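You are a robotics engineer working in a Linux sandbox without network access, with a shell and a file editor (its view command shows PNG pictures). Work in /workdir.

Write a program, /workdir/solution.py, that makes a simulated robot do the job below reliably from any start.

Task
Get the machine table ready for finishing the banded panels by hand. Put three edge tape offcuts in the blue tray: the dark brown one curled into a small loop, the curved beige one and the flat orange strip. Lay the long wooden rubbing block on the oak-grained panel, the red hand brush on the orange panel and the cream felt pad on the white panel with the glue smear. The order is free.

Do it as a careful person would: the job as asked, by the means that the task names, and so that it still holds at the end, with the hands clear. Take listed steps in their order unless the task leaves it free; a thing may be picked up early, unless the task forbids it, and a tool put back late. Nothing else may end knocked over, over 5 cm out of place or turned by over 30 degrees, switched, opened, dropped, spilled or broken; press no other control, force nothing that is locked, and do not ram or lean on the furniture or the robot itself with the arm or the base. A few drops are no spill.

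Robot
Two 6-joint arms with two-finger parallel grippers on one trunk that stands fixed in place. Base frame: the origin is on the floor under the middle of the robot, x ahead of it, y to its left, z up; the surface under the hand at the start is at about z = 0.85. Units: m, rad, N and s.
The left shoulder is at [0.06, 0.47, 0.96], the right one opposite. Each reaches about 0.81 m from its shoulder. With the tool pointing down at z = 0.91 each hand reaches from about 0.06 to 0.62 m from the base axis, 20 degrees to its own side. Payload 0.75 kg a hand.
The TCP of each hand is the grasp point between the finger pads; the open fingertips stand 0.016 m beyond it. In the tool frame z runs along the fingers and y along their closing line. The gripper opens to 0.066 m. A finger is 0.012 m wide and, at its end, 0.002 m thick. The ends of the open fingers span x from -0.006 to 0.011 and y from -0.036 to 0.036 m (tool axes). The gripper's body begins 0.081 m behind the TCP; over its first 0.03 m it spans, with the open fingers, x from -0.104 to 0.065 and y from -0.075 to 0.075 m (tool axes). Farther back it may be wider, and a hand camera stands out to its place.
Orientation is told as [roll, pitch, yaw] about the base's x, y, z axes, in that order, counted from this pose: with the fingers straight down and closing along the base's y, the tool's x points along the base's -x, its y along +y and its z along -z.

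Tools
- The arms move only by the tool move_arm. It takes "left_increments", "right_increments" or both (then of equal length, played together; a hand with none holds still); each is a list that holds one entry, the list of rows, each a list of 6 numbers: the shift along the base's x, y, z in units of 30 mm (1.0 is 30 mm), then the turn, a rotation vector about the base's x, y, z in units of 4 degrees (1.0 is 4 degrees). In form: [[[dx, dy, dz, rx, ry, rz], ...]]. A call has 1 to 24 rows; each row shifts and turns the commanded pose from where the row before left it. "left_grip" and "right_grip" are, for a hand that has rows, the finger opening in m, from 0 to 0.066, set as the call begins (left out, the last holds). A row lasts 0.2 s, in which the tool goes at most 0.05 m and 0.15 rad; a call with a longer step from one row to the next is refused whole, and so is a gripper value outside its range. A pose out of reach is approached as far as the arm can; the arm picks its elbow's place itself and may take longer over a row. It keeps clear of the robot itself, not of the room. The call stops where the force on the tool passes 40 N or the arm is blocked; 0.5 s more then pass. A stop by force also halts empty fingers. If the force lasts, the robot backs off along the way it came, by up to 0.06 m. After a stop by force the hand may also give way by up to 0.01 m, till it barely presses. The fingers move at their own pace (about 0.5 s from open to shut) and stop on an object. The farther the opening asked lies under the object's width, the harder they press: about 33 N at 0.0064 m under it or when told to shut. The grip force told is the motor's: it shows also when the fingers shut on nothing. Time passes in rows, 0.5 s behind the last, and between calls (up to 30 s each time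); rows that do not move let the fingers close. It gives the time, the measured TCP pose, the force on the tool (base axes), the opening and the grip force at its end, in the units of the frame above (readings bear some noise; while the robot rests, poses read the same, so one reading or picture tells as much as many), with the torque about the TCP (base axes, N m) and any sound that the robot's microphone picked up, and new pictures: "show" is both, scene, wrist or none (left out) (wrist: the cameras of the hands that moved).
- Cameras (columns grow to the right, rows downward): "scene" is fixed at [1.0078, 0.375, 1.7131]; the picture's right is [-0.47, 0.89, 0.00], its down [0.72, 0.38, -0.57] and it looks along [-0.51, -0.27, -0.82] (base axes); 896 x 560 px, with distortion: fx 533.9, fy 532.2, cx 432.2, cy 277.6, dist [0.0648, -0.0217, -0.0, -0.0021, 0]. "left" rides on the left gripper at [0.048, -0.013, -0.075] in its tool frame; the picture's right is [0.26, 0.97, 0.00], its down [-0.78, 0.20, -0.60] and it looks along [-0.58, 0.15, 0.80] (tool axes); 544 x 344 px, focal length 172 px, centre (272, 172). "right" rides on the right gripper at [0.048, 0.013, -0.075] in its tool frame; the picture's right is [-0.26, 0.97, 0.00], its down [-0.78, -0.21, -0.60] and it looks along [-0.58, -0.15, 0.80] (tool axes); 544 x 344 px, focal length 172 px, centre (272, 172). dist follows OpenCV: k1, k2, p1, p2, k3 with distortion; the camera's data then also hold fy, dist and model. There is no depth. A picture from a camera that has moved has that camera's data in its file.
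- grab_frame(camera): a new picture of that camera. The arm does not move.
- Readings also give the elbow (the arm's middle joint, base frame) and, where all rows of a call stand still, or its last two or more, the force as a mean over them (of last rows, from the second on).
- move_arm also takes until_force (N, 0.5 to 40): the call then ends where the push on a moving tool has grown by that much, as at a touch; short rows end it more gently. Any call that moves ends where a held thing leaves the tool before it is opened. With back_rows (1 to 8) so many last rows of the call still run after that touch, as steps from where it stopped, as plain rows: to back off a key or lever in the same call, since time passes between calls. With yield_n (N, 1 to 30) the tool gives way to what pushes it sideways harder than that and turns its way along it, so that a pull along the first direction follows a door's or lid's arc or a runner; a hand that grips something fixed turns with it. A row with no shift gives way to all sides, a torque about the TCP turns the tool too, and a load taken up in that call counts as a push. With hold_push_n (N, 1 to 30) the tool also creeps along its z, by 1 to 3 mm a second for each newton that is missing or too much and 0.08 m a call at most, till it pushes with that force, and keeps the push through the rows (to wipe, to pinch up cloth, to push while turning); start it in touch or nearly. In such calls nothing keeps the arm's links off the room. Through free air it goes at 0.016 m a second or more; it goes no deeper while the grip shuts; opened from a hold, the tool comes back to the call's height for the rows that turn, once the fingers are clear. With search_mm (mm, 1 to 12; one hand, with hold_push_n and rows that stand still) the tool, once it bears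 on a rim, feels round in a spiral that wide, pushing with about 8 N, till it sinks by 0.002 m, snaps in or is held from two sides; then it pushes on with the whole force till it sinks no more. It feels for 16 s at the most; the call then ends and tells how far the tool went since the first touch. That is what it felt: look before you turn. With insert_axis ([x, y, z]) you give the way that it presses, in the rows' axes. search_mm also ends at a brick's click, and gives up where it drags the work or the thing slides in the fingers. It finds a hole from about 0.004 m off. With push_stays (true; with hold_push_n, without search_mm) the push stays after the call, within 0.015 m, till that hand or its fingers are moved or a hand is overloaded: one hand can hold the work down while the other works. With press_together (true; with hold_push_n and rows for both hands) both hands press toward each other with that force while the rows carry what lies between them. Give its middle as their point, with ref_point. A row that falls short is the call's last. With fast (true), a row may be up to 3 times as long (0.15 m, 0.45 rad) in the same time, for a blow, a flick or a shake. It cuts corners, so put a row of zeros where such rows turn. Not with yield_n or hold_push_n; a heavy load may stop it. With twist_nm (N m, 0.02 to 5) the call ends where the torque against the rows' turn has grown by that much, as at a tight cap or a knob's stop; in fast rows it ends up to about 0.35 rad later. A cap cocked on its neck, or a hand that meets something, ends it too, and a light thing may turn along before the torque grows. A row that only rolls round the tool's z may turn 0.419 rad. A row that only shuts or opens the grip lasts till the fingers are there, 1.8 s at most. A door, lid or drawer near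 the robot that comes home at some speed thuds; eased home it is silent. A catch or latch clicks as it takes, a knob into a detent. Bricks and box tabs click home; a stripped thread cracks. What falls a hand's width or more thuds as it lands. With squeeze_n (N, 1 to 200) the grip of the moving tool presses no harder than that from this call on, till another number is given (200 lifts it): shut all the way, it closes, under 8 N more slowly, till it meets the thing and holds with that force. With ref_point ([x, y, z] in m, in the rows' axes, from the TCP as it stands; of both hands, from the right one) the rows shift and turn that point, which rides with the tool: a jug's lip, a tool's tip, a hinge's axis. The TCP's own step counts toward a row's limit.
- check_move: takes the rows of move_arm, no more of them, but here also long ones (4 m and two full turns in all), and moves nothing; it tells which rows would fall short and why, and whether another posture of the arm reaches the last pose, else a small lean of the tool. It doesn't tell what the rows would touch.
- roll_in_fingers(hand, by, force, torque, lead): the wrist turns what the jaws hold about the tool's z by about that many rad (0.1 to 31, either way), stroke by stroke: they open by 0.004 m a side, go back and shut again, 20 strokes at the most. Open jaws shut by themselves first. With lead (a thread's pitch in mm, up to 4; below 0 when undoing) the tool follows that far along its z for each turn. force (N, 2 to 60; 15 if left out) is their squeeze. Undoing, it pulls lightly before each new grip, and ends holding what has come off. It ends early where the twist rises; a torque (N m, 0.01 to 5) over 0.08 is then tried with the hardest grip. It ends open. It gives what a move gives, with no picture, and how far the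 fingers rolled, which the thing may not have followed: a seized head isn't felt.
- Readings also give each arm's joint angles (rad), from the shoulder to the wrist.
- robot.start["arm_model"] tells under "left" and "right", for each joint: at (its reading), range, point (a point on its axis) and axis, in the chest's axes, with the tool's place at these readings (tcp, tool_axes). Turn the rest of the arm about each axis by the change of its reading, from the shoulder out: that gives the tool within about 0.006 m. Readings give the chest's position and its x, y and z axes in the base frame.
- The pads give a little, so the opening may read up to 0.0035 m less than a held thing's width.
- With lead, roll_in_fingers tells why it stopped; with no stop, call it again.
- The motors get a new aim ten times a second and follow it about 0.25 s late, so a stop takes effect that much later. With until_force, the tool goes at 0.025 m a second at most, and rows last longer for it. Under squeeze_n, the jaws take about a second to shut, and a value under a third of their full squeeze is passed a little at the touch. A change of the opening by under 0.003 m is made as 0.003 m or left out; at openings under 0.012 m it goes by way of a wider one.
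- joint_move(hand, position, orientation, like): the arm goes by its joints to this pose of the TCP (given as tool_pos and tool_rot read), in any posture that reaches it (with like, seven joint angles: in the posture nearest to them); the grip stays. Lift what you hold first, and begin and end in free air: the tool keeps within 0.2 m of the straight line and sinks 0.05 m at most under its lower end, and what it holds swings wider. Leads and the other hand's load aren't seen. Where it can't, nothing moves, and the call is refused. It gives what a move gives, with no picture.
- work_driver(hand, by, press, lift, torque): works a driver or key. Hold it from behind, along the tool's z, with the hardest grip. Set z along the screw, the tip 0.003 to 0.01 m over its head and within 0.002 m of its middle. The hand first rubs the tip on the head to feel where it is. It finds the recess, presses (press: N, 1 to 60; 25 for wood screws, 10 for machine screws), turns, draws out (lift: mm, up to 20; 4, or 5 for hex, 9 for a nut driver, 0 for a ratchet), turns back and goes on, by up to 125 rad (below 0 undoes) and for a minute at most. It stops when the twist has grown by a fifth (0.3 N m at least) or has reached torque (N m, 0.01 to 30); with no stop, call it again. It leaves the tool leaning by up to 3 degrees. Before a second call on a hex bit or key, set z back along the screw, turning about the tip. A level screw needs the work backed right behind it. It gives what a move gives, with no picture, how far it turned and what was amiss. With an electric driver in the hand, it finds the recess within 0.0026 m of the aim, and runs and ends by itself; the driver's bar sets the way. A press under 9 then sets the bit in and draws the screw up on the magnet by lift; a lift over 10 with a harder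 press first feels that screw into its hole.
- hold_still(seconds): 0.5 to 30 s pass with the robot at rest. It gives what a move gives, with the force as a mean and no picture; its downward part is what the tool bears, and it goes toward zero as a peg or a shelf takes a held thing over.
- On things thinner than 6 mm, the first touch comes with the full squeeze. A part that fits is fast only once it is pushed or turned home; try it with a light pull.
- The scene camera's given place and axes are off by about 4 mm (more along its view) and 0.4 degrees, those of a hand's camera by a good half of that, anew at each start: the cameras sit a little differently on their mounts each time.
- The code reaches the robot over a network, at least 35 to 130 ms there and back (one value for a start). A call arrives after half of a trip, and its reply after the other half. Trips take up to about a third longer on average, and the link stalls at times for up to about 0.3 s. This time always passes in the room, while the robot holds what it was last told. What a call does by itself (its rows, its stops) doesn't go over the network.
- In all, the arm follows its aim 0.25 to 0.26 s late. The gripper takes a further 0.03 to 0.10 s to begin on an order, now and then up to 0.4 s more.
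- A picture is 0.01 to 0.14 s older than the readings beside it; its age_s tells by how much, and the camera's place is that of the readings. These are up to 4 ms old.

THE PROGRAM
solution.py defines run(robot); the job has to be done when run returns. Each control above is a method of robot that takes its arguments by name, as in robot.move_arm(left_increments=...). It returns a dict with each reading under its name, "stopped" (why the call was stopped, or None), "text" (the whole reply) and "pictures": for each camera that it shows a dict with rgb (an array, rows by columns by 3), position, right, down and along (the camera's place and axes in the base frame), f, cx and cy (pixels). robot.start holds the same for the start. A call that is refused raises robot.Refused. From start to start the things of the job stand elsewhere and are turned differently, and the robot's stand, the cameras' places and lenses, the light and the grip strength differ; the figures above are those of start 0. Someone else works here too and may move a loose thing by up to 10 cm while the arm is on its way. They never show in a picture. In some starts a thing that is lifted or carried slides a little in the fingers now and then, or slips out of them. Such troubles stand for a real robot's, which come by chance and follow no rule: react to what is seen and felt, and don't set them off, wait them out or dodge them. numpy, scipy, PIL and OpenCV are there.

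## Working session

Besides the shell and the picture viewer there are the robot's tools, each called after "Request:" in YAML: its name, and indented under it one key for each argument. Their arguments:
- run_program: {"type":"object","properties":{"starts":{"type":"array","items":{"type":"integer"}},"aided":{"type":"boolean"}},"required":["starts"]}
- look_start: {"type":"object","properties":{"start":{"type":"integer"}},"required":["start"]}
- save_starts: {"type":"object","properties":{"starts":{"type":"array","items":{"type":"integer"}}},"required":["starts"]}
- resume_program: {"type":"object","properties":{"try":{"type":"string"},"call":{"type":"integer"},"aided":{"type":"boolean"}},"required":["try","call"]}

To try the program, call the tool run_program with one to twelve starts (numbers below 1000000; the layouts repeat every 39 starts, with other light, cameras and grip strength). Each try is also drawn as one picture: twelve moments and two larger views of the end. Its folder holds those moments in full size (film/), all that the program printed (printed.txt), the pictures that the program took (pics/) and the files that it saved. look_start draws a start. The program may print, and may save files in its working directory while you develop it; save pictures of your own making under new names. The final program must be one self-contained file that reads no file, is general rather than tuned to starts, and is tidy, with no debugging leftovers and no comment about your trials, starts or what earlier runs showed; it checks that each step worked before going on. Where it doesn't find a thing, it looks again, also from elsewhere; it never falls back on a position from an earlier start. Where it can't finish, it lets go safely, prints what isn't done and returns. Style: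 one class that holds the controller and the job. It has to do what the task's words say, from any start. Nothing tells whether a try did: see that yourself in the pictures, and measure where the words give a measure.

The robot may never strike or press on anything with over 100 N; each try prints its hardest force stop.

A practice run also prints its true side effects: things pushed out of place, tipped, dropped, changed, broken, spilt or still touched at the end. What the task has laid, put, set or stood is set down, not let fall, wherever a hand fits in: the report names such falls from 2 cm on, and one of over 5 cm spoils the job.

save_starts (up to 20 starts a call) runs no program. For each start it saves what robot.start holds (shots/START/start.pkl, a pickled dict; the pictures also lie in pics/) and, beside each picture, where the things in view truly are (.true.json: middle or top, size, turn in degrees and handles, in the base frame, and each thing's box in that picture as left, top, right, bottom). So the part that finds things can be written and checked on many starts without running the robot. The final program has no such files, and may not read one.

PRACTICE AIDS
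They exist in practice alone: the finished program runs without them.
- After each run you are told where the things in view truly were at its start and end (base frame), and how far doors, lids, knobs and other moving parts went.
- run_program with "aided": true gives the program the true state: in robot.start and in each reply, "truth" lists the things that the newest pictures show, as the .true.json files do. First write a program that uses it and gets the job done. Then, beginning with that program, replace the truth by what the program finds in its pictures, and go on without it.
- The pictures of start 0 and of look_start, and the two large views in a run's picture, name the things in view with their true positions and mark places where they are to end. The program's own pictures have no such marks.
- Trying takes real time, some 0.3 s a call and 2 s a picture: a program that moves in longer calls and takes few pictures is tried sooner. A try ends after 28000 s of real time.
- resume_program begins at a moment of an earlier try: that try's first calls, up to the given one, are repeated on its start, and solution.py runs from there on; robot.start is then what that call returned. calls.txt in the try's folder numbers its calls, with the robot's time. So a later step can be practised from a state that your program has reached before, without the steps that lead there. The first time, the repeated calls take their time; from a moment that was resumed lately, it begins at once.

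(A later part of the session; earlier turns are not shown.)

```bash
cd /workdir/runs; sed -n 23,62p 022_start122/log.txt | cut -c1-230; echo; sed -n 27,50p 022_start123/log.txt | cut -c1-230; cat ../dev/m1.py; cat ../dev/tr.py; ls 022_start123
```

```text
PLAN block c35 cost 3.2 (1.5) right at [46.9 -0.0] tilt 35 open 0.058 
  #11 c40 r t73 z0.980 err[2.1 -6.8 -1.8][-2.9 1.3 -0.4] d7.0 tra:.74/.3 oak:1.00/.5 whi:.96/.8 blo:.94/.7 str:1.00/1.0
    settle x2 miss[-0.6 0.5 -0.6][0.3 -0.0 -0.0] F[-12.3, -5.7, 1.1]
  #12 c43 r t77 z0.913 err[0.1 -9.2 -1.4][-3.0 0.8 0.1] d3.1 tra:.94/.2 oak:1.00/.3 whi:.88/.3 blo:.93/.9 str:.98/.8
    settle x1 miss[-0.4 -0.5 1.1][-0.0 -0.2 0.2] F[2.4, 1.0, 5.9]
    closed 0.0312 33.0
  #13 c47 r t82 z0.901 err[-0.4 -10.1 -0.7][-2.8 0.7 -0.5] d1.2 dgrip[-1.5 -0.5 1.8][0.8 0.2 0.3] w0.0312 tra:.96/.2 blo:.97/.8 str:1.00/.6
      load true tilt 1 z [0.874, 0.908] | mine tilt 1 z 0.874 0.908
LAY block c 47
INJECT drop block silent [503.0 -292.5 908.9]
RECOVER c 53 None the block is not in the fingers
SURVEY
    find block near  False 
  #14 c58 scene edge 0.2230 0.0 tra:.94/1.0 ora:.89/.9 oak:.95/.9 whi:.86/1.0 bru:.97/1.0 blo:.18/1.0 pad:1.00/1.0 str:.99/1.0 loo:.96/1.0 cur:.90/1.0
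  #15 c59 l t106 z1.069 err[-4.7 3.5 3.5][-0.1 -1.7 0.2] d2.7 ora:.89/.9 oak:.99/.2 bru:.92/1.0 blo:.28/.2<185> loo:.96/.5 cur:.96/1.0
  #16 c60 r t107 z1.070 err[4.8 -2.5 -3.9][-1.1 2.9 2.9] d9.8 tra:.86/.5 ora:.93/.4 oak:.89/.8 whi:.95/.8 bru:.95/.3 blo:.33/1.0<185> pad:.92/1.0 str:.97/1.0 cur:.98/1.0
    find block   True [-168.7 -81.8 -18.0][0.0 0.0 -61.5] 0.92
  #17 c61 scene edge 0.2230 0.0 tra:.92/1.0 ora:.89/.9 oak:.96/1.0 whi:.87/1.0 bru:.97/1.0 blo:.92/1.0 pad:1.00/1.0 str:.99/1.0 loo:.95/1.0 cur:.90/1.0
PLAN block c61 cost 3.9 (1.7) right at [17.6 -0.0] tilt 40 open 0.058 
  #18 c64 r t117 z0.979 err[1.8 -6.4 -1.1][-2.9 1.0 -1.0] d5.7 tra:.94/.2 oak:.99/.7 whi:.98/.5 blo:.93/.6 str:1.00/.5
    settle x2 miss[0.1 0.1 -1.6][0.1 -0.2 -0.1] F[-10.1, -8.4, 1.7]
  #19 c67 r t121 z0.912 err[1.0 -9.6 -0.4][-3.0 0.4 -0.2] d3.4 tra:.88/.2 oak:1.00/.3 whi:.91/.2 blo:.92/.7 str:1.00/1.0
    settle x2 miss[-0.7 -0.2 -1.8][-0.1 0.4 0.0] F[-9.7, -8.5, 1.8]
    closed 0.0312 33.1
  #20 c72 r t127 z0.899 err[-1.0 -10.0 -0.4][-2.9 0.6 -0.3] d2.1 w0.0312 tra:.90/.2 blo:.81/.7 str:1.00/1.0
      load true tilt 1 z [0.873, 0.907] | mine tilt 1 z 0.874 0.909
LAY block c 72
RECOVER c 74 stopped in row 5 (right hand): the held thing left the tool; the commanded pose is now the measured one stopped in row 5 (right hand): the held thing left the tool; the commanded pose 
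SURVEY
  #21 c79 scene edge 0.2230 0.0 tra:.95/1.0 ora:.89/.9 oak:.96/1.0 whi:.86/1.0 bru:.97/1.0 blo:.82/1.0 pad:1.00/1.0 str:1.00/1.0 loo:.95/1.0 cur:.88/1.0
  #22 c80 l t139 z1.068 err[-4.8 3.5 3.2][-0.2 -1.8 0.1] d0.3 ora:.89/.9 oak:.99/.3 bru:.88/1.0 loo:.97/.5 cur:.97/1.0
  #23 c81 r t140 z1.072 err[4.4 -2.2 -4.7][-1.1 2.7 2.9] d10.4 tra:.86/.5 ora:.95/.4 oak:.93/.8 whi:.93/.8 bru:.96/.3 blo:.92/1.0 pad:.95/.9 str:.94/1.0 cur:.99/1.0
  #24 c82 scene edge 0.2230 0.0 tra:.92/1.0 ora:.89/.9 oak:.96/1.0 whi:.86/1.0 bru:.97/1.0 blo:.95/1.0 pad:1.00/1.0 str:.99/1.0 loo:.95/1.0 cur:.89/1.0
PLAN block c82 cost 4.2 (2.9) right at [47.6 -0.0] tilt 40 open 0.058 
  #25 c85 r t150 z0.981 err[2.8 -7.1 0.0][-2.8 0.7 -1.0] d7.0 tra:.88/.2 oak:.99/.7 whi:1.00/.8 blo:.95/.7 str:1.00/.9
    settle x2 miss[-0.2 -0.3 -0.5][-0.1 0.2 -0.0] F[-11.7, -7.1, 1.0]
  #26 c88 r t154 z0.913 err[0.3 -10.5 1.1][-3.0 0.1 0.2] d4.4 tra:.83/.2 oak:.96/.3 whi:.92/.3 blo:.94/.9 str:.98/1.0
    settle x1 miss[-0.5 0.3 0.2][0.1 -0.1 0.2] F[3.2, 1.7, 5.4]
    closed 0.0312 33.1
  #27 c92 r t159 z0.899 err[-2.4 -11.1 1.3][-2.8 0.3 0.0] d2.8 dgrip[-1.5 -0.4 1.0][0.6 -0.4 0.6] w0.0312 tra:.75/.2 blo:.93/.8<10> str:1.00/.7<9>

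PLAN block c39 cost 3.3 (1.6) right at [-46.9 0.0] tilt 35 open 0.058 
  #11 c44 r t83 z0.978 err[-3.5 9.4 2.1][-2.4 -2.1 4.7] d7.1 tra:.90/.7<11> oak:1.00/.6<8> whi:.80/.5 blo:1.00/.8 pad:.98/.4 str:.99/1.0 cur:.90/.5
    settle x3 miss[0.1 1.0 -0.1][-0.0 0.3 -0.4] F[0.3, -2.7, -10.4]
  #12 c48 r t87 z0.913 err[-5.3 9.2 1.3][-2.2 -1.8 5.4] d2.0 tra:.97/.3<11> oak:.98/.6<8> whi:.96/.3 blo:.96/1.0 pad:1.00/.5 str:.91/.6
    settle x2 miss[-0.6 -0.2 -1.1][-0.2 0.1 0.1] F[-10.6, -10.3, 1.9]
    closed 0.0312 33.0
  #13 c53 r t93 z0.901 err[-6.5 8.2 1.7][-2.1 -1.4 5.1] d1.6 dgrip[-1.5 -0.1 -1.6][-0.3 0.5 0.7] w0.0312 tra:.88/.3<11> blo:.86/.8 pad:.95/.6
      load true tilt 0 z [0.878, 0.91] | mine tilt 0 z 0.878 0.911
LAY block c 53
RECOVER c 54 stopped in row 7 (right hand): the held thing left the tool; the commanded pose is now the measured one stopped in row 7 (right hand): the held thing left the tool; the commanded pose 
SURVEY
  #14 c59 scene edge 0.2210 0.3 tra:1.00/1.0 ora:.94/1.0 oak:.98/1.0 whi:.99/1.0 bru:.98/1.0 blo:.67/1.0 pad:.90/1.0 str:1.00/1.0 loo:.89/1.0 cur:.81/1.0
  #15 c60 l t104 z1.068 err[-8.1 10.9 -1.1][7.0 -2.9 -5.7] d10.9 ora:.98/1.0<12> oak:.97/.4 bru:.96/1.0<12> pad:.91/.4<9> loo:.98/1.0<9> cur:.99/1.0
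  #16 c61 r t106 z1.074 err[-0.7 2.7 0.7][-2.8 -1.5 3.2] d8.1 tra:.92/.5<10> ora:.99/.4<12> oak:.99/.7 whi:.80/.9 bru:.91/.3<12> blo:.69/1.0<37> pad:.98/1.0 str:.87/.7 loo:.96/1.0<9> cur:.98/1.0
    find block   True [-35.7 -8.5 0.0][0.0 0.0 -0.3] 0.99
  #17 c62 scene edge 0.2210 0.3 tra:1.00/1.0 ora:.94/1.0 oak:.98/1.0 whi:.99/1.0 bru:.97/1.0 blo:.99/1.0 pad:.92/1.0 str:1.00/1.0 loo:.91/1.0 cur:.77/1.0
PLAN block c62 cost 3.3 (1.6) right at [-46.9 0.0] tilt 35 open 0.058 
  #18 c65 r t114 z0.980 err[-5.4 10.0 2.1][-2.5 -2.3 4.3] d8.7 tra:.85/.8<10> oak:.99/.6 whi:.90/.5 blo:.77/.8 str:1.00/1.0
    settle x1 miss[-1.0 -1.6 -0.3][0.2 0.1 -0.0] F[-1.2, 1.3, 4.1]
  #19 c67 r t117 z0.911 err[-5.7 10.8 0.9][-2.4 -1.9 4.6] d1.5 tra:.92/.3<11> oak:.99/.5 whi:.92/.2 blo:.93/1.0 pad:.94/.4 str:.82/.4
    settle x1 miss[-1.1 0.4 1.4][-0.1 -0.0 0.4] F[-1.2, 1.0, 4.7]
    closed 0.0312 33.3
  #20 c71 r t122 z0.902 err[-6.5 9.7 1.9][-2.2 -1.6 5.0] d1.6 dgrip[-0.8 -0.1 -0.6][-0.3 0.7 1.2] w0.0312 tra:.91/.3<11> blo:.91/.8 pad:1.00/.4
      load true tilt 1 z [0.876, 0.908] | mine tilt 0 z 0.877 0.909
from tj import *
import sys,glob
M=pickle.load(open(rundir(sys.argv[1])+'/moves.pkl','rb'))
np.set_printoptions(precision=1,suppress=True,linewidth=220)
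for m in M:
    if int(sys.argv[2])<=m['c']<=int(sys.argv[3]):
        h=m['hand']; qa=joints_for(h,m['after'])[0]; qb=joints_for(h,m['before'])[0]
        if m['goal'] is None: print(m['c'],'raw',len(m['rows']),m['options'],'moved',(qa-qb)*1000,m['F'],m['w']); continue
        qg=joints_for(h,m['goal'])[0]
        print(m['c'],h[0],len(m['rows']),'want',(qg-qb)*1000,'miss',(qa-qg)*1000,'lead',m['lead']*1000,'xyz',between(m['goal'],m['after'])[:3]*1000,m['F'])
"""true movements of things between looks"""
from rp import *
import sys, truth
run=sys.argv[1]; last={}
for k in looks(run):
    h,s,rep=load(run,k); T=truth.norm(rep.get('truth') or [])
    held=s['held'][1] if s['held'] else None
    for n,t in T.items():
        if n=='others': continue
        c=np.array(t['centre']); name=REN.get(n,n)
        if n in last and name!=held:
            d=np.linalg.norm(c-last[n][0]); dy=(t.get('yaw',0)-last[n][1]+90)%180-90
            if (d>.0025 or abs(dy)>2) and not last[n][3]: print(f'#{last[n][2]}->#{k} {n} moved {np.round((c-last[n][0])*1000)} yaw {dy:.0f} tilt {t.get("tilt")} (held {held})')
        last[n]=(c,t.get('yaw',0),k,name==held)
calls.txt
film
film.png
fit000.jpg
fit001.jpg
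fit002.jpg
fit003.jpg
fit004.jpg
fit005.jpg
fit006.jpg
fit007.jpg
fit008.jpg
fit009.jpg
fit010.jpg
fit011.jpg
fit012.jpg
fit013.jpg
fit014.jpg
fit015.jpg
fit016.jpg
fit017.jpg
fit018.jpg
fit019.jpg
fit020.jpg
fit021.jpg
fit022.jpg
fit023.jpg
fit024.jpg
fit025.jpg
fit026.jpg
fit027.jpg
fit028.jpg
fit029.jpg
fit030.jpg
fit031.jpg
fit032.jpg
fit033.jpg
fit034.jpg
fit035.jpg
fit036.jpg
fit037.jpg
fit038.jpg
fit039.jpg
fit040.jpg
fit041.jpg
fit042.jpg
fit043.jpg
fit044.jpg
fit045.jpg
fit046.jpg
fit047.jpg
fit048.jpg
fit049.jpg
fit050.jpg
fit051.jpg
fit052.jpg
fit053.jpg
fit054.jpg
fit055.jpg
fit056.jpg
fit057.jpg
fit058.jpg
fit059.jpg
fit060.jpg
fit061.jpg
fit062.jpg
fit063.jpg
fit064.jpg
fit065.jpg
fit066.jpg
fit067.jpg
fit068.jpg
fit069.jpg
fit070.jpg
fit071.jpg
fit072.jpg
fit073.jpg
fit074.jpg
fit075.jpg
fit076.jpg
fit077.jpg
fit078.jpg
fit079.jpg
fit080.jpg
fit081.jpg
fit082.jpg
fit083.jpg
fit084.jpg
fit085.jpg
fit086.jpg
fit087.jpg
fit088.jpg
fit089.jpg
fit090.jpg
fit091.jpg
fit092.jpg
log.txt
look001.pkl
look002.pkl
look004.pkl
look005.pkl
look006.pkl
look007.pkl
look008.pkl
look009.pkl
look011.pkl
look012.pkl
look013.pkl
look015.pkl
look016.pkl
look018.pkl
look019.pkl
look020.pkl
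look021.pkl
look022.pkl
look023.pkl
look025.pkl
look026.pkl
look027.pkl
look028.pkl
look029.pkl
look030.pkl
look032.pkl
look033.pkl
look034.pkl
look035.pkl
look036.pkl
look037.pkl
look039.pkl
look040.pkl
look041.pkl
look042.pkl
look043.pkl
look044.pkl
look046.pkl
look047.pkl
look048.pkl
look049.pkl
look050.pkl
look051.pkl
look053.pkl
look054.pkl
look055.pkl
look056.pkl
look057.pkl
look058.pkl
look059.pkl
look061.pkl
look062.pkl
look063.pkl
look064.pkl
look065.pkl
look066.pkl
look067.pkl
look069.pkl
look070.pkl
look071.pkl
look072.pkl
look073.pkl
look074.pkl
look076.pkl
look077.pkl
look078.pkl
look079.pkl
look080.pkl
look081.pkl
look083.pkl
look084.pkl
look087.pkl
look088.pkl
look091.pkl
look092.pkl
map003.png
map017.png
map031.png
map052.png
map085.png
map089.png
map093.png
moves.pkl
pics
printed.txt
solution.py
```

```bash
cd /workdir/runs; sed -n 164,172p 022_start123/log.txt | cut -c1-230; echo ...; sed -n 198,232p 022_start123/log.txt | cut -c1-230; echo; echo 122;  sed -n 160,168p 022_start122/log.txt | cut -c1-230; sed -n 223,260p 022_start122/log.txt | cut -c1-200
```

```text
LAY strip c 211
  #65 c215 r t340 z0.936 err[-4.4 10.3 -4.7][-1.4 -3.3 3.2] d4.4 dgrip[1.9 0.4 -0.3][0.5 -1.9 0.5] w0.0216 tra:.96/.3<8> ora:.98/.4<12> oak:1.00/.2<9> str:.99/.3 loo:.93/.8<10> cur:1.00/.5
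      load true tilt 174 z [0.922, 0.931] | mine tilt 2 z 0.925 0.929
    settle x2 miss[-0.9 -0.4 -1.0][0.3 0.2 -0.4] F[-21.3, -12.0, 0.2]
  #66 c218 r t343 z0.890 err[-4.7 9.7 -5.6][-1.4 -3.4 3.3] d1.1 w0.0216 ora:.90/.2<12> str:1.00/.3 loo:.81/.4<10>
      load true tilt 175 z [0.876, 0.887] | mine tilt 0 z 0.881 0.883
    settle x2 miss[-0.3 -0.5 -1.2][0.3 0.1 0.2] F[10.5, 6.6, 6.1]
  #67 c224 r t350 z0.922 err[-4.3 9.2 -5.3][-1.4 -3.4 3.2] d0.7 tra:1.00/.3<8> ora:.98/.3<12> oak:.98/.2<9> str:1.00/1.0<9> loo:.93/.8<9> cur:1.00/.4
  #68 c225 scene edge 0.2210 0.3 tra:.88/1.0 ora:.94/1.0 oak:.96/.9 whi:.99/1.0 bru:.97/1.0 blo:.64/1.0 pad:.89/1.0 str:1.00/1.0 loo:.90/1.0 cur:.75/1.0
...
LAY loop c 263
    find oak panel near  False 
  #79 c267 l t424 z0.935 err[-7.8 3.6 -5.8][3.5 -6.6 -7.2] d9.5 dgrip[-0.4 1.7 0.3][0.0 0.4 -1.2] w0.0026 tra:.84/.3<12> oak:.26/.3 blo:.81/.2<10> str:.93/.7<10> loo:.87/.5<10> cur:.90/.9
      load true tilt 5 z [0.911, 0.935] | mine tilt 5 z 0.913 0.935
    settle x2 miss[-0.4 0.0 -0.6][-0.1 0.1 -0.2] F[-22.9, 15.9, -2.2]
  #80 c270 l t427 z0.898 err[-9.0 3.2 -8.5][3.6 -7.0 -6.6] d3.0 w0.0026 tra:.80/.4<11> oak:.67/.2<8> str:.68/.1<10> loo:.62/.5<9> cur:.80/.3
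      load true tilt 0 z [0.876, 0.895] | mine tilt 0 z 0.876 0.894
    settle x1 miss[-0.2 -0.7 0.5][0.3 0.4 0.2] F[-19.8, 13.0, -0.3]
  #81 c275 l t433 z0.949 err[-7.1 3.3 -7.4][2.8 -6.6 -6.3] d2.2 tra:.99/.3<11> oak:.78/.5<8> blo:.82/.3<10> pad:.93/.2 str:.64/.7<9> loo:.83/.9<9> cur:.83/.9
SURVEY
    find strip near  False 
    find loop near  False 
  #82 c279 scene edge 0.2210 0.3 tra:1.00/1.0 ora:.94/1.0 oak:.96/.9 whi:.99/1.0 bru:.96/1.0 blo:.77/1.0 pad:.91/1.0 str:.29/1.0 loo:.48/.9 cur:.82/1.0
  #83 c280 l t443 z1.071 err[-7.4 11.0 -10.5][6.1 -3.8 -5.6] d8.3 ora:.99/1.0<12> oak:.96/.3 bru:.95/1.0<13> blo:.91/.2<12>
    find pad near  False 
  #84 c281 r t444 z1.071 err[1.9 6.4 -2.7][-3.4 -2.2 3.5] d8.5 tra:.84/.3<10> ora:.98/.4<12> oak:.96/.8 whi:.88/.9<9> bru:.95/.3<13> blo:.76/1.0<12> pad:.42/.9<10>
    find strip near  False 
    find strip near  False 
    find strip near  False 
    find strip   False 
    find strip   False 
    find strip   False 
    find strip near thorough False 
    find strip near thorough False 
    find strip near thorough False 
    find strip  thorough False 
    find strip  thorough False 
    find strip  thorough True [326.7 53.5 13.0][0.0 0.0 87.5] 0.91
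    find strip near  False 
    find loop near  False 
  #85 c282 scene edge 0.2210 0.3 tra:1.00/1.0 ora:.94/1.0 oak:.97/.9 whi:.99/1.0 bru:.95/1.0 blo:.75/1.0 pad:.90/1.0 str:.34/1.0 loo:.48/.9 cur:.83/1.0
PLAN strip none
RECOVER c 282 None there is no safe way to get at the strip
SURVEY
    find strip near  False 

122
LAY strip c 204
  #65 c207 r t343 z0.930 err[-2.9 -4.3 0.2][-1.6 2.2 1.7] d5.7 w0.0216 tra:.98/.3 oak:.93/.1 str:.99/.4 cur:.62/.7
      load true tilt 7 z [0.914, 0.924] | mine tilt 4 z 0.918 0.924
    settle x2 miss[-0.1 -0.8 -0.7][0.2 -0.1 0.0] F[-19.4, -15.0, -1.5]
  #66 c210 r t346 z0.889 err[-3.2 -3.2 -0.3][-1.9 2.2 1.8] d1.3 dgrip[-0.0 -0.3 -1.7][-0.2 3.2 0.3] w0.0216 tra:.98/.2 str:1.00/.4
      load true tilt 7 z [0.874, 0.883] | mine tilt 7 z 0.875 0.885
    settle x1 miss[-0.6 0.8 0.8][0.0 -0.0 0.2] F[-19.4, -15.4, -1.8]
  #67 c215 r t352 z0.921 err[-2.8 -4.3 0.2][-1.8 2.0 1.6] d1.3 tra:1.00/.3 oak:.94/.1 str:.83/1.0 cur:.93/.2
  #68 c216 scene edge 0.2230 0.0 tra:.88/1.0 ora:.89/.9 oak:.96/.9 whi:.86/1.0 bru:.97/1.0 blo:.98/1.0 pad:.93/1.0 str:.67/.6 loo:.95/1.0 cur:.90/1.0
LAY loop c 278
  #86 c281 r t479 z0.950 err[2.7 -7.3 -0.4][-3.0 0.6 -1.1] d3.3 w0.0057 tra:.97/.2 ora:1.00/.3 oak:.99/.3 bru:.96/.2 blo:1.00/.2 pad:.94/.8 str:.91/.3 loo:.93/.6
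      load true tilt 1 z [0.929, 0.948] | mine tilt 1 z 0.929 0.948
    settle x2 miss[-0.1 -0.0 -0.9][0.1 0.2 -0.2] F[-11.3, -10.4, 1.6]
    find strip near  False 
  #87 c284 r t483 z0.905 err[4.2 -7.1 0.5][-3.0 0.3 -1.1] d1.8 w0.0057 tra:.84/.2 bru:.91/.2 pad:1.00/.4 str:.26/.6 loo:.90/.6 cur:.13/.2
      load true tilt 1 z [0.883, 0.903] | mine tilt 0 z 0.884 0.902
    settle x2 miss[2.7 0.4 7.8][0.3 -0.9 0.4] F[2.2, 4.5, 14.1]
    find loop near  False 
  #88 c290 r t490 z0.943 err[3.0 -6.9 -0.2][-3.0 0.6 -0.9] d1.4 tra:1.00/.3 ora:.94/.1 oak:.99/.3 blo:.94/.2 pad:.95/.7 str:.83/.3 loo:.33/.4 cur:.18/.2
SURVEY
    find strip near  False 
    find loop near  False 
    find curve near  False 
  #89 c293 scene edge 0.2230 0.0 tra:.93/1.0 ora:.89/.9 oak:.97/.9 whi:.92/1.0 bru:.98/1.0 blo:.97/1.0 pad:.92/1.0 str:.37/.6 loo:.46/.9 cur:.39/.9
  #90 c294 l t498 z1.080 err[-5.3 5.0 2.5][-0.3 -1.8 0.1] d0.8 tra:.01/.1 ora:.87/.9 oak:.94/.2 bru:.94/1.0
    find pad near  False 
    find loop near  False 
  #91 c295 r t499 z1.070 err[4.5 -0.7 -6.4][-1.3 2.5 2.9] d8.9 tra:.88/.5 ora:.95/.4 oak:.92/.8 whi:.92/.8 bru:.93/.3 blo:.92/1.0 pad:.52/1.0 loo:.42/.4
    find strip near  False 
    find strip near  False 
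    find strip near  False 
    find strip   False 
    find strip   False 
    find strip   False 
    find strip near thorough False 
    find strip near thorough False 
    find strip near thorough False 
    find strip  thorough False 
    find strip  thorough False 
    find strip  thorough True [347.1 275.4 13.0][0.0 0.0 54.8] 0.90
    find strip near  False 
    find loop near  False 
    find curve near  False 
  #92 c296 scene edge 0.2230 0.0 tra:.92/1.0 ora:.89/.9 oak:.98/.9 whi:.91/1.0 bru:.98/1.0 blo:.97/1.0 pad:.91/1.0 str:.06/1.0 loo:.44/.9 cur:.46/.9
PLAN strip none
RECOVER c 296 None there is no safe way to get at the strip
SURVEY
```

```bash
cd /workdir/runs; grep -l "left the tool" */printed.txt; grep -h "stopped in row" */printed.txt | cut -c1-110 | sed 's/row [0-9]*/row N/; s/at [0-9]* N/at X N/' | sort | uniq -c; cd ../dev; export OMP_NUM_THREADS=1 OPENBLAS_NUM_THREADS=1; python m1.py 22:123 50 56; python m1.py 22:124 86 90; python m1.py 22:124 148 152; sed -n 53,56p ../runs/022_start123/calls.txt | cut -c1-400
```

```text
005_start0/printed.txt
006_start19/printed.txt
007_start19/printed.txt
008_start19/printed.txt
014_start1/printed.txt
014_start27/printed.txt
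014_start5/printed.txt
016_start5/printed.txt
022_start119/printed.txt
022_start120/printed.txt
022_start122/printed.txt
022_start123/printed.txt
022_start124/printed.txt
022_start125/printed.txt
022_start127/printed.txt
022_start128/printed.txt
022_start132/printed.txt
      1   wait 0.0446 6.3 stopped in row N (right hand): the held thing left the tool; 192.4
      1 2 10.9 [0.4272, -0.1576, 0.8673] [-0.033, 0.047, 0.522] F 0.6 w 0.0178 0.0 ([0.423, -0.157, 0.85], -147.0, 0, 
      3 STOP stopped in row N (right hand): the force on the tool passed its limit at X N (the readings are from afte
      6 STOP stopped in row N (right hand): the held thing left the tool; the commanded pose is now the measured one
      1 Trying again: stopped in row N (left hand): the arm was blocked; the commanded pose is now the measured one.
      2 Trying again: stopped in row N (left hand): the force on the tool passed its limit at X N (the readings are 
     60 Trying again: stopped in row N (left hand): the force on the tool passed its limit at X N (the readings are f
      8 Trying again: stopped in row N (right hand): the force on the tool passed its limit at X N (the readings are 
     30 Trying again: stopped in row N (right hand): the held thing left the tool; the commanded pose is now the measu
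      1 close None 0.043 0.045 7.6 stopped in row N (right hand): the held thing left the tool; 190.4
50 r 1 want [  4.7   9.   -3.1 -28.2   8.7  30.3] miss [ 1.1  2.   1.5 -3.1  0.2  0.8] lead [ 3.  14.  -7.  -2.5  4.   2. ] xyz [-0.6 -0.2 -1.1] [-10.6, -10.3, 1.9]
51 raw 4 {'squeeze_n': 200} moved [  1.    2.2  -1.3 -26.5  -0.2  25.9] [-5.5, -6.6, 1.2] 0.0312
52 r 3 want [   0.   -79.4  -35.7  217.1   83.1 -231.2] miss [ 0.8  9.6 -3.7 13.1  6.5 -6.2] lead [  3.  -14.   -7.    2.5   4.   -2. ] xyz [-0.7 -0.1 -3.3] [0.2, -2.2, -12.8]
53 raw 1 {'show': 'wrist'} moved [-0.2 -0.4 -1.7  5.9  1.7 -5.2] [0.7, -2.2, -12.7] 0.0312
54 r 8 want [-127.1  200.7 -473.6  432.7  262.  -690.7] miss [ 21.1 -54.1  92.3 -49.4 -48.7 104.3] lead [0. 0. 0. 0. 0. 0.] xyz [-17.9  -4.4  -2.7] [-0.9, -0.9, -1.8]
55 raw 3 {} moved [  0.4  -0.5   0.7 -12.8   1.2   9.1] [6.1, 3.4, 2.8] 0.0161
56 r 4 want [ -0.  -49.7 -71.6  37.8 117.4 -48.4] miss [ -0.6   6.6   4.8  11.8  -5.7 -10.4] lead [  0.  -14.   -7.    2.5   4.   -2. ] xyz [-1.1  1.  -4.7] [-1.2, -0.6, -10.9]
86 r 3 want [ -0.  -30.4 -46.8   2.5  75.3  17.3] miss [-0.4 17.3  0.2  0.4  0.4 -6.6] lead [ -3.  -14.   -7.    2.5   4.    2. ] xyz [-0.9 -0.7 -8. ] [-0.4, -0.3, -9.9]
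87 r 1 want [  0.4 -17.3  -0.2  -0.4  -0.4   6.6] miss [ -0.1   8.2 -16.1  -1.3  12.6   3.1] lead [  0.5 -14.   -7.   -0.9   0.6   2. ] xyz [1.1 0.2 0.6] [6.4, 3.8, -7.2]
88 raw 1 {'show': 'wrist'} moved [ 0.2 -2.8  1.2 -1.5 -2.2  2.2] [8.4, 4.7, -6.6] 0.0314
89 r 14 want [ -35.9  -67.4  -96.    20.1 -334.8 1308.3] miss [   32.1    45.4   -37.1   -12.5   377.7 -1006.8] lead [0. 0. 0. 0. 0. 0.] xyz [-66.4 -23.4  -7.9] [12.8, 8.3, 4.7]
90 raw 3 {} moved [ 0.6  1.6 -3.2 -0.6  5.9  0.6] [-12.8, -7.3, -5.1] 0.0159
148 r 3 want [  0.  -30.8 -45.3   4.5  73.4  20.8] miss [-2.8 15.9 -0.8 -4.6  5.2 -6.5] lead [ -3.  -14.   -7.    2.5   4.    2. ] xyz [-0.2 -2.7 -6.9] [-0.4, 0.3, -9.3]
149 r 1 want [  2.8 -15.9   0.8   4.6  -5.2   6.5] miss [ 1.8  2.1  1.4 -1.8 -4.4  4.7] lead [  3.  -14.   -0.4   2.5  -4.    2. ] xyz [-0.1  0.6 -1.7] [9.7, 5.4, -6.8]
150 raw 1 {'show': 'wrist'} moved [ 0.3  0.1 -1.6  0.2  1.3  0.7] [8.2, 4.9, -6.0] 0.0314
151 r 21 want [ -10.1 -123.7   92.2 -106.  -884.8 2101.3] miss [   13.1    80.1  -282.9    63.4   845.6 -1429.6] lead [0. 0. 0. 0. 0. 0.] xyz [-103.7  -34.3   26.5] [9.5, 5.6, 4.9]
152 r 24 want [ -392.  -1398.7  1362.1   -54.8  -609.3  1393.9] miss [ 29.5   6.5 -41.5 -41.2  38.   35.7] lead [ -3.  -14.    7.   -2.5  -4.    2. ] xyz [-0.5  0.1 10. ] [8.5, 2.2, 7.8]
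53 92.8 s move_arm
54 95.9 s move_arm
55 97.3 s move_arm
56 98.7 s move_arm
```

View /workdir/runs/022_start124/film.png

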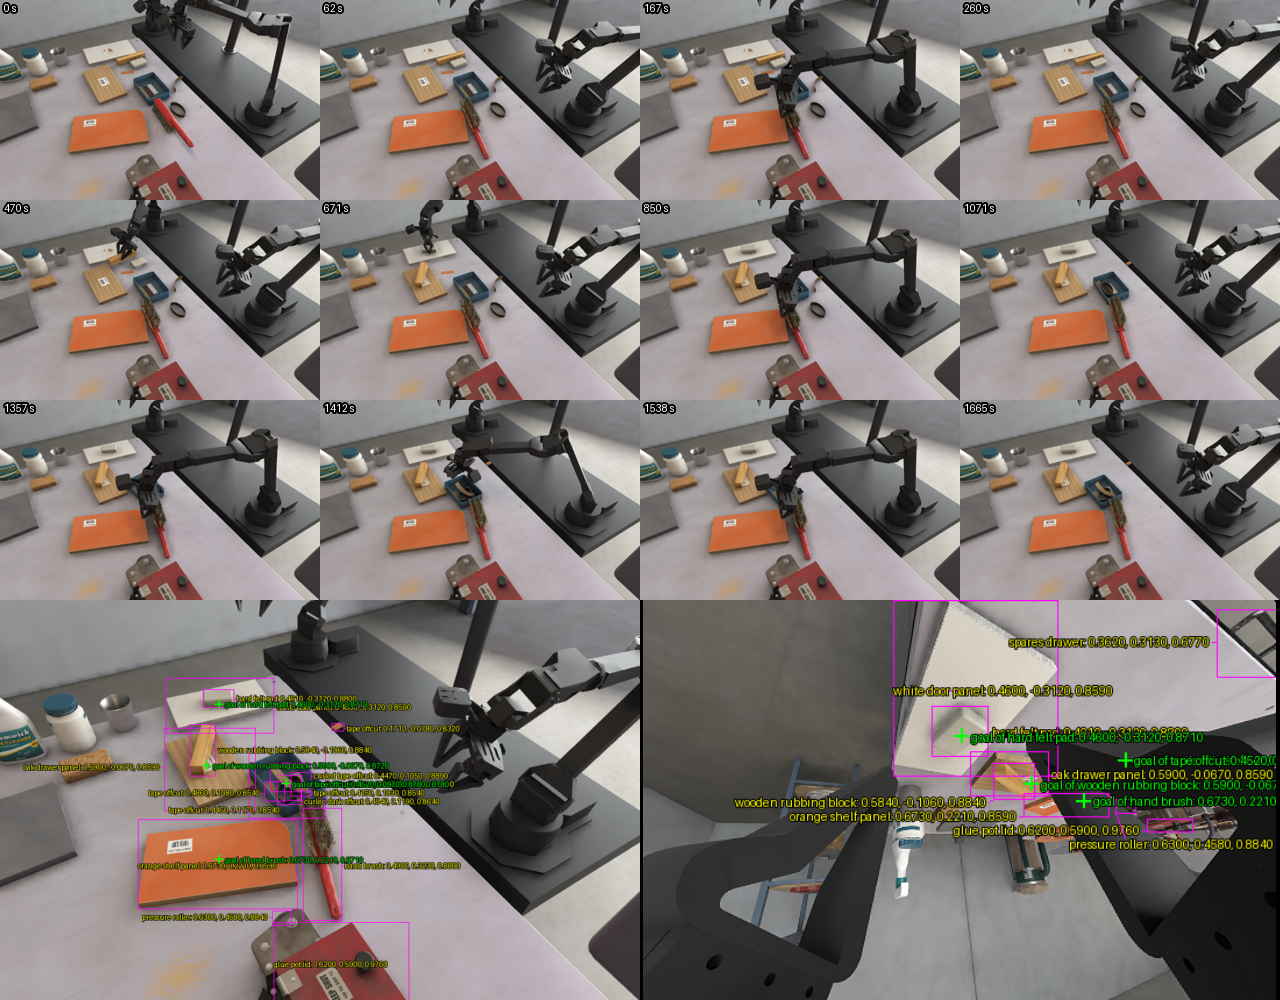

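```bash
cd /workdir/runs; cat 022_start119/printed.txt; grep -n -E "INJECT|RECOVER|^PLAN|^LAY|closed" 022_start119/log.txt | cut -c1-150 | head -20; sed -n 5,40p 022_start119/log.txt | cut -c1-220
```

```text
INJECT pad 
Trying again: the held thing left the tool.
INJECT strip silent
Trying again: the strip is not in the fingers.
INJECT curve 
Trying again: the held thing left the tool.
Trying again: the brush is not seen where it was laid.
Done: all six things are seen in their places.
6:PLAN brush c9 cost 10.5 (2.5) left at [89.0 -0.0] tilt 50 open 0.06 
7:PLAN block c9 cost 4.8 (1.7) right at [47.6 -0.0] tilt 40 open 0.058 
12:    closed 0.0314 26.7
15:LAY block c 21
28:PLAN brush c37 cost 10.5 (2.5) left at [89.0 -0.0] tilt 50 open 0.06 
29:PLAN pad c37 cost 0.8 (0.3) right at [2.6 0.0] tilt 5 open 0.066 
34:    closed 0.0454 8.6
37:LAY pad c 47
38:INJECT drop pad  [274.6 -27.3 927.1]
39:RECOVER c 50 None the held thing left the tool
45:PLAN brush c59 cost 10.5 (2.5) left at [89.0 -0.0] tilt 50 open 0.06 
46:PLAN pad c59 cost 1.3 (0.8) right at [-1.1 0.0] tilt 30 open 0.066 
51:    closed 0.0449 9.7
54:LAY pad c 70
63:PLAN brush c82 cost 10.5 (2.5) left at [89.0 -0.0] tilt 50 open 0.06 
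64:PLAN strip c82 cost 1.1 (0.2) right at [16.4 0.0] tilt 20 open 0.04 [('[435.4 -143.1]', 1), ('[238.9 -145.3]', 1)]
69:    closed 0.0218 4.8
81:PLAN brush c102 cost 10.5 (2.5) left at [89.0 -0.0] tilt 50 open 0.06 
82:PLAN strip c102 cost 4.1 (0.6) right at [-28.1 0.0] tilt 30 open 0.04 
87:    closed 0.0216 10.5
  #3 c9 scene edge 0.2240 0.8 tra:1.00/1.0 ora:.90/1.0 oak:.96/1.0 whi:1.00/1.0 bru:.98/1.0 blo:1.00/1.0 pad:.97/1.0 str:1.00/1.0 loo:.98/1.0 cur:.91/.9
PLAN brush c9 cost 10.5 (2.5) left at [89.0 -0.0] tilt 50 open 0.06 
PLAN block c9 cost 4.8 (1.7) right at [47.6 -0.0] tilt 40 open 0.058 
  #4 c13 r t33 z0.965 err[-2.4 -4.6 -5.4][2.3 3.5 -2.5] d12.8 tra:.96/.4 oak:.98/.2 whi:.88/.8 blo:1.00/.7 str:.95/.5 cur:1.00/.4
    settle x2 miss[0.6 -0.3 -0.7][0.0 -0.2 -0.0] F[-5.6, -12.9, 1.3]
  #5 c16 r t36 z0.912 err[-3.5 -7.1 -5.1][2.4 3.4 -2.9] d2.7 tra:.93/.2 oak:.92/.3 whi:.98/.7 blo:1.00/.9 cur:.99/.5
    settle x2 miss[-0.2 0.1 -0.5][-0.2 -0.2 -0.0] F[1.3, 0.2, 3.4]
    closed 0.0314 26.7
  #6 c21 r t42 z0.899 err[-3.5 -7.4 -5.1][2.5 3.4 -3.1] d0.3 w0.0314 blo:.98/.8 cur:1.00/.4
      load true tilt 1 z [0.874, 0.908] | mine tilt 1 z 0.875 0.907
LAY block c 21
    force [29.8, 12.1, -1.0] c 24 span 0.565
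    force [29.2, 11.5, -1.1] c 25 span 0.565
    find tray near  False 
  #7 c25 r t51 z0.954 err[3.5 -3.5 4.3][4.3 0.1 -2.6] d12.4 w0.0314 tra:.54/.3 ora:.95/.2 oak:.96/.5 blo:.99/.8
      load true tilt 1 z [0.931, 0.967] | mine tilt 3 z 0.928 0.969
    settle x4 miss[-1.4 -0.5 -3.3][0.1 0.2 -0.2] F[7.4, 2.8, 2.8]
  #8 c30 r t56 z0.902 err[4.1 -2.7 3.1][3.4 0.2 -3.9] d1.5 w0.0314 tra:.68/.3 oak:.98/.4 blo:.99/.8
      load true tilt 2 z [0.875, 0.914] | mine tilt 1 z 0.876 0.911
    settle x2 miss[0.9 0.1 0.8][-0.0 -0.3 0.1] F[3.0, 2.6, 6.0]
    force [27.8, 11.9, 1.8] c 35 span 0.563
  #9 c36 r t62 z0.970 err[3.8 -3.1 5.2][4.2 0.9 -2.4] d2.2 tra:.89/.3 ora:.96/.2 oak:.99/.6 blo:.99/.8
  #10 c37 scene edge 0.2240 0.8 tra:1.00/1.0 ora:.90/1.0 oak:.97/.9 whi:.77/1.0 bru:.98/1.0 blo:.97/1.0 pad:.95/1.0 str:1.00/1.0 loo:.98/1.0 cur:.87/.9
PLAN brush c37 cost 10.5 (2.5) left at [89.0 -0.0] tilt 50 open 0.06 
PLAN pad c37 cost 0.8 (0.3) right at [2.6 0.0] tilt 5 open 0.066 
  #11 c40 r t72 z0.977 err[-1.1 -1.7 3.7][3.2 4.1 -1.3] d5.3 tra:.86/.4 bru:.96/1.0 pad:.92/1.0 loo:.98/1.0 cur:.99/.8
    settle x2 miss[0.3 -0.3 -1.4][0.3 -0.1 -0.4] F[-6.8, -15.3, 0.3]
  #12 c43 r t75 z0.905 err[-1.6 -0.4 3.0][2.8 3.8 -2.0] d1.6 tra:.85/.2 bru:.95/1.0 pad:.93/1.0 loo:.98/1.0 cur:1.00/.6
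    settle x1 miss[-1.2 -0.1 -0.6][0.1 0.0 -0.3] F[0.2, 3.3, 6.3]
    closed 0.0454 8.6
  #13 c47 r t81 z0.897 err[-1.8 0.0 3.4][2.8 3.8 -2.3] d0.6 w0.043 bru:.86/.9 pad:.74/.7 loo:.96/.7 cur:1.00/.5
      load true tilt 0 z [0.877, 0.902] | mine tilt 1 z 0.877 0.903
LAY pad c 47
INJECT drop pad  [274.6 -27.3 927.1]
RECOVER c 50 None the held thing left the tool
SURVEY
```

```bash
cd /workdir/runs; n=$(grep -n "^LAY brush" 022_start119/log.txt | head -1 | cut -d: -f1); sed -n "$((n-10)),\$p" 022_start119/log.txt | cut -c1-220
```

```text
  #73 c244 l t390 z0.947 err[-4.1 -4.4 6.8][-4.9 -0.1 2.0] d0.9 tra:.94/.5 ora:.98/.4 oak:.97/.1 str:.87/.8 loo:.71/.9 cur:.83/.9
  #74 c245 scene edge 0.2250 0.8 tra:.95/1.0 ora:.90/1.0 oak:.95/.9 whi:1.00/1.0 bru:.97/1.0 blo:.96/1.0 pad:.91/1.0 str:.62/.9 loo:.79/1.0 cur:.80/1.0
PLAN brush c245 cost 10.5 (2.5) left at [89.0 -0.0] tilt 50 open 0.06 
  #75 c248 l t399 z0.960 err[-5.2 -0.7 -10.3][-6.1 -0.5 1.7] d17.6 ora:.95/.1 bru:.95/.8
    settle x2 miss[0.9 0.3 0.2][-0.1 -0.0 0.1] F[-12.0, 12.4, -0.2]
  #76 c251 l t402 z0.953 err[-5.4 -1.1 -11.4][-5.6 -0.6 1.5] d1.2 ora:1.00/.2 bru:.90/.9
    settle x1 miss[-1.3 0.6 0.8][0.1 -0.2 0.1] F[1.9, -1.6, 5.7]
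    closed 0.0358 26.9
  #77 c256 l t408 z0.937 err[-6.0 -1.0 -11.5][-5.2 -0.5 1.5] d0.6 dgrip[0.5 -0.9 -0.7][2.7 2.6 0.9] w0.0358 ora:1.00/.1 bru:.89/.8
      load true tilt 1 z [0.88, 0.959] | mine tilt 3 z 0.877 0.949
LAY brush c 256
  #78 c260 l t418 z1.103 err[-6.0 -1.0 -11.5][-5.2 -0.5 1.5] d0.0 w0.0355 bru:.99/.9
      load true tilt 2 z [1.064, 1.144] | mine tilt 2 z 1.042 1.113
    force [-28.7, 12.3, -4.5] c 262 span 0.575
    force [-27.3, 12.1, -4.3] c 263 span 0.576
    settle x3 miss[-0.2 1.4 -0.2][0.1 -0.2 0.1] F[-27.3, 12.1, -4.3]
  #79 c264 l t424 z0.955 err[-2.6 -3.0 2.8][-3.3 -5.2 -1.5] d14.8 dgrip[2.9 0.2 1.3][-0.5 -1.6 -0.3] w0.0355 ora:.73/.3 bru:.99/.9<9>
      load true tilt 3 z [0.9, 0.99] | mine tilt 6 z 0.892 0.994
    force [-28.2, 10.7, -2.8] c 266 span 0.576
    settle x4 miss[-2.1 2.2 1.9][-0.0 -0.1 -0.1] F[-27.8, 9.9, -2.5]
    find brush near  False 
  #80 c272 l t433 z1.049 err[-4.3 4.1 3.6][-4.2 -3.1 2.7] d7.4 ora:.81/.5 bru:.00/.8<83>
RECOVER c 272 None the brush is not seen where it was laid
SURVEY
    find brush near  False 
  #81 c275 scene edge 0.2250 0.8 tra:1.00/1.0 ora:.83/.9 oak:.95/.9 whi:.96/1.0 bru:.00/1.0 blo:.97/1.0 pad:.91/1.0 str:.59/.9 loo:.80/1.0 cur:.81/1.0
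  #82 c276 l t442 z1.074 err[-5.4 3.0 3.4][-3.8 -3.0 2.2] d1.6 tra:.93/.2 ora:.82/.7 oak:.94/.3 bru:.00/1.0<83> blo:.92/.5
    find pad near  False 
  #83 c277 r t443 z1.080 err[5.2 0.4 3.3][3.7 -0.4 -1.1] d1.3 tra:.86/.4 ora:.77/.3 oak:.98/.8 whi:.90/1.0 bru:.17/.6<83> blo:.92/1.0 pad:.52/1.0
    find brush near  False 
    find brush near  False 
    find brush near  False 
    find brush   False 
    find brush   False 
    find brush   False 
    find brush near thorough False 
    find brush near thorough False 
    find brush near thorough True [42.5 76.7 0.0][-0.0 -0.0 -136.2] 0.70
real time 784 cpu 76
```

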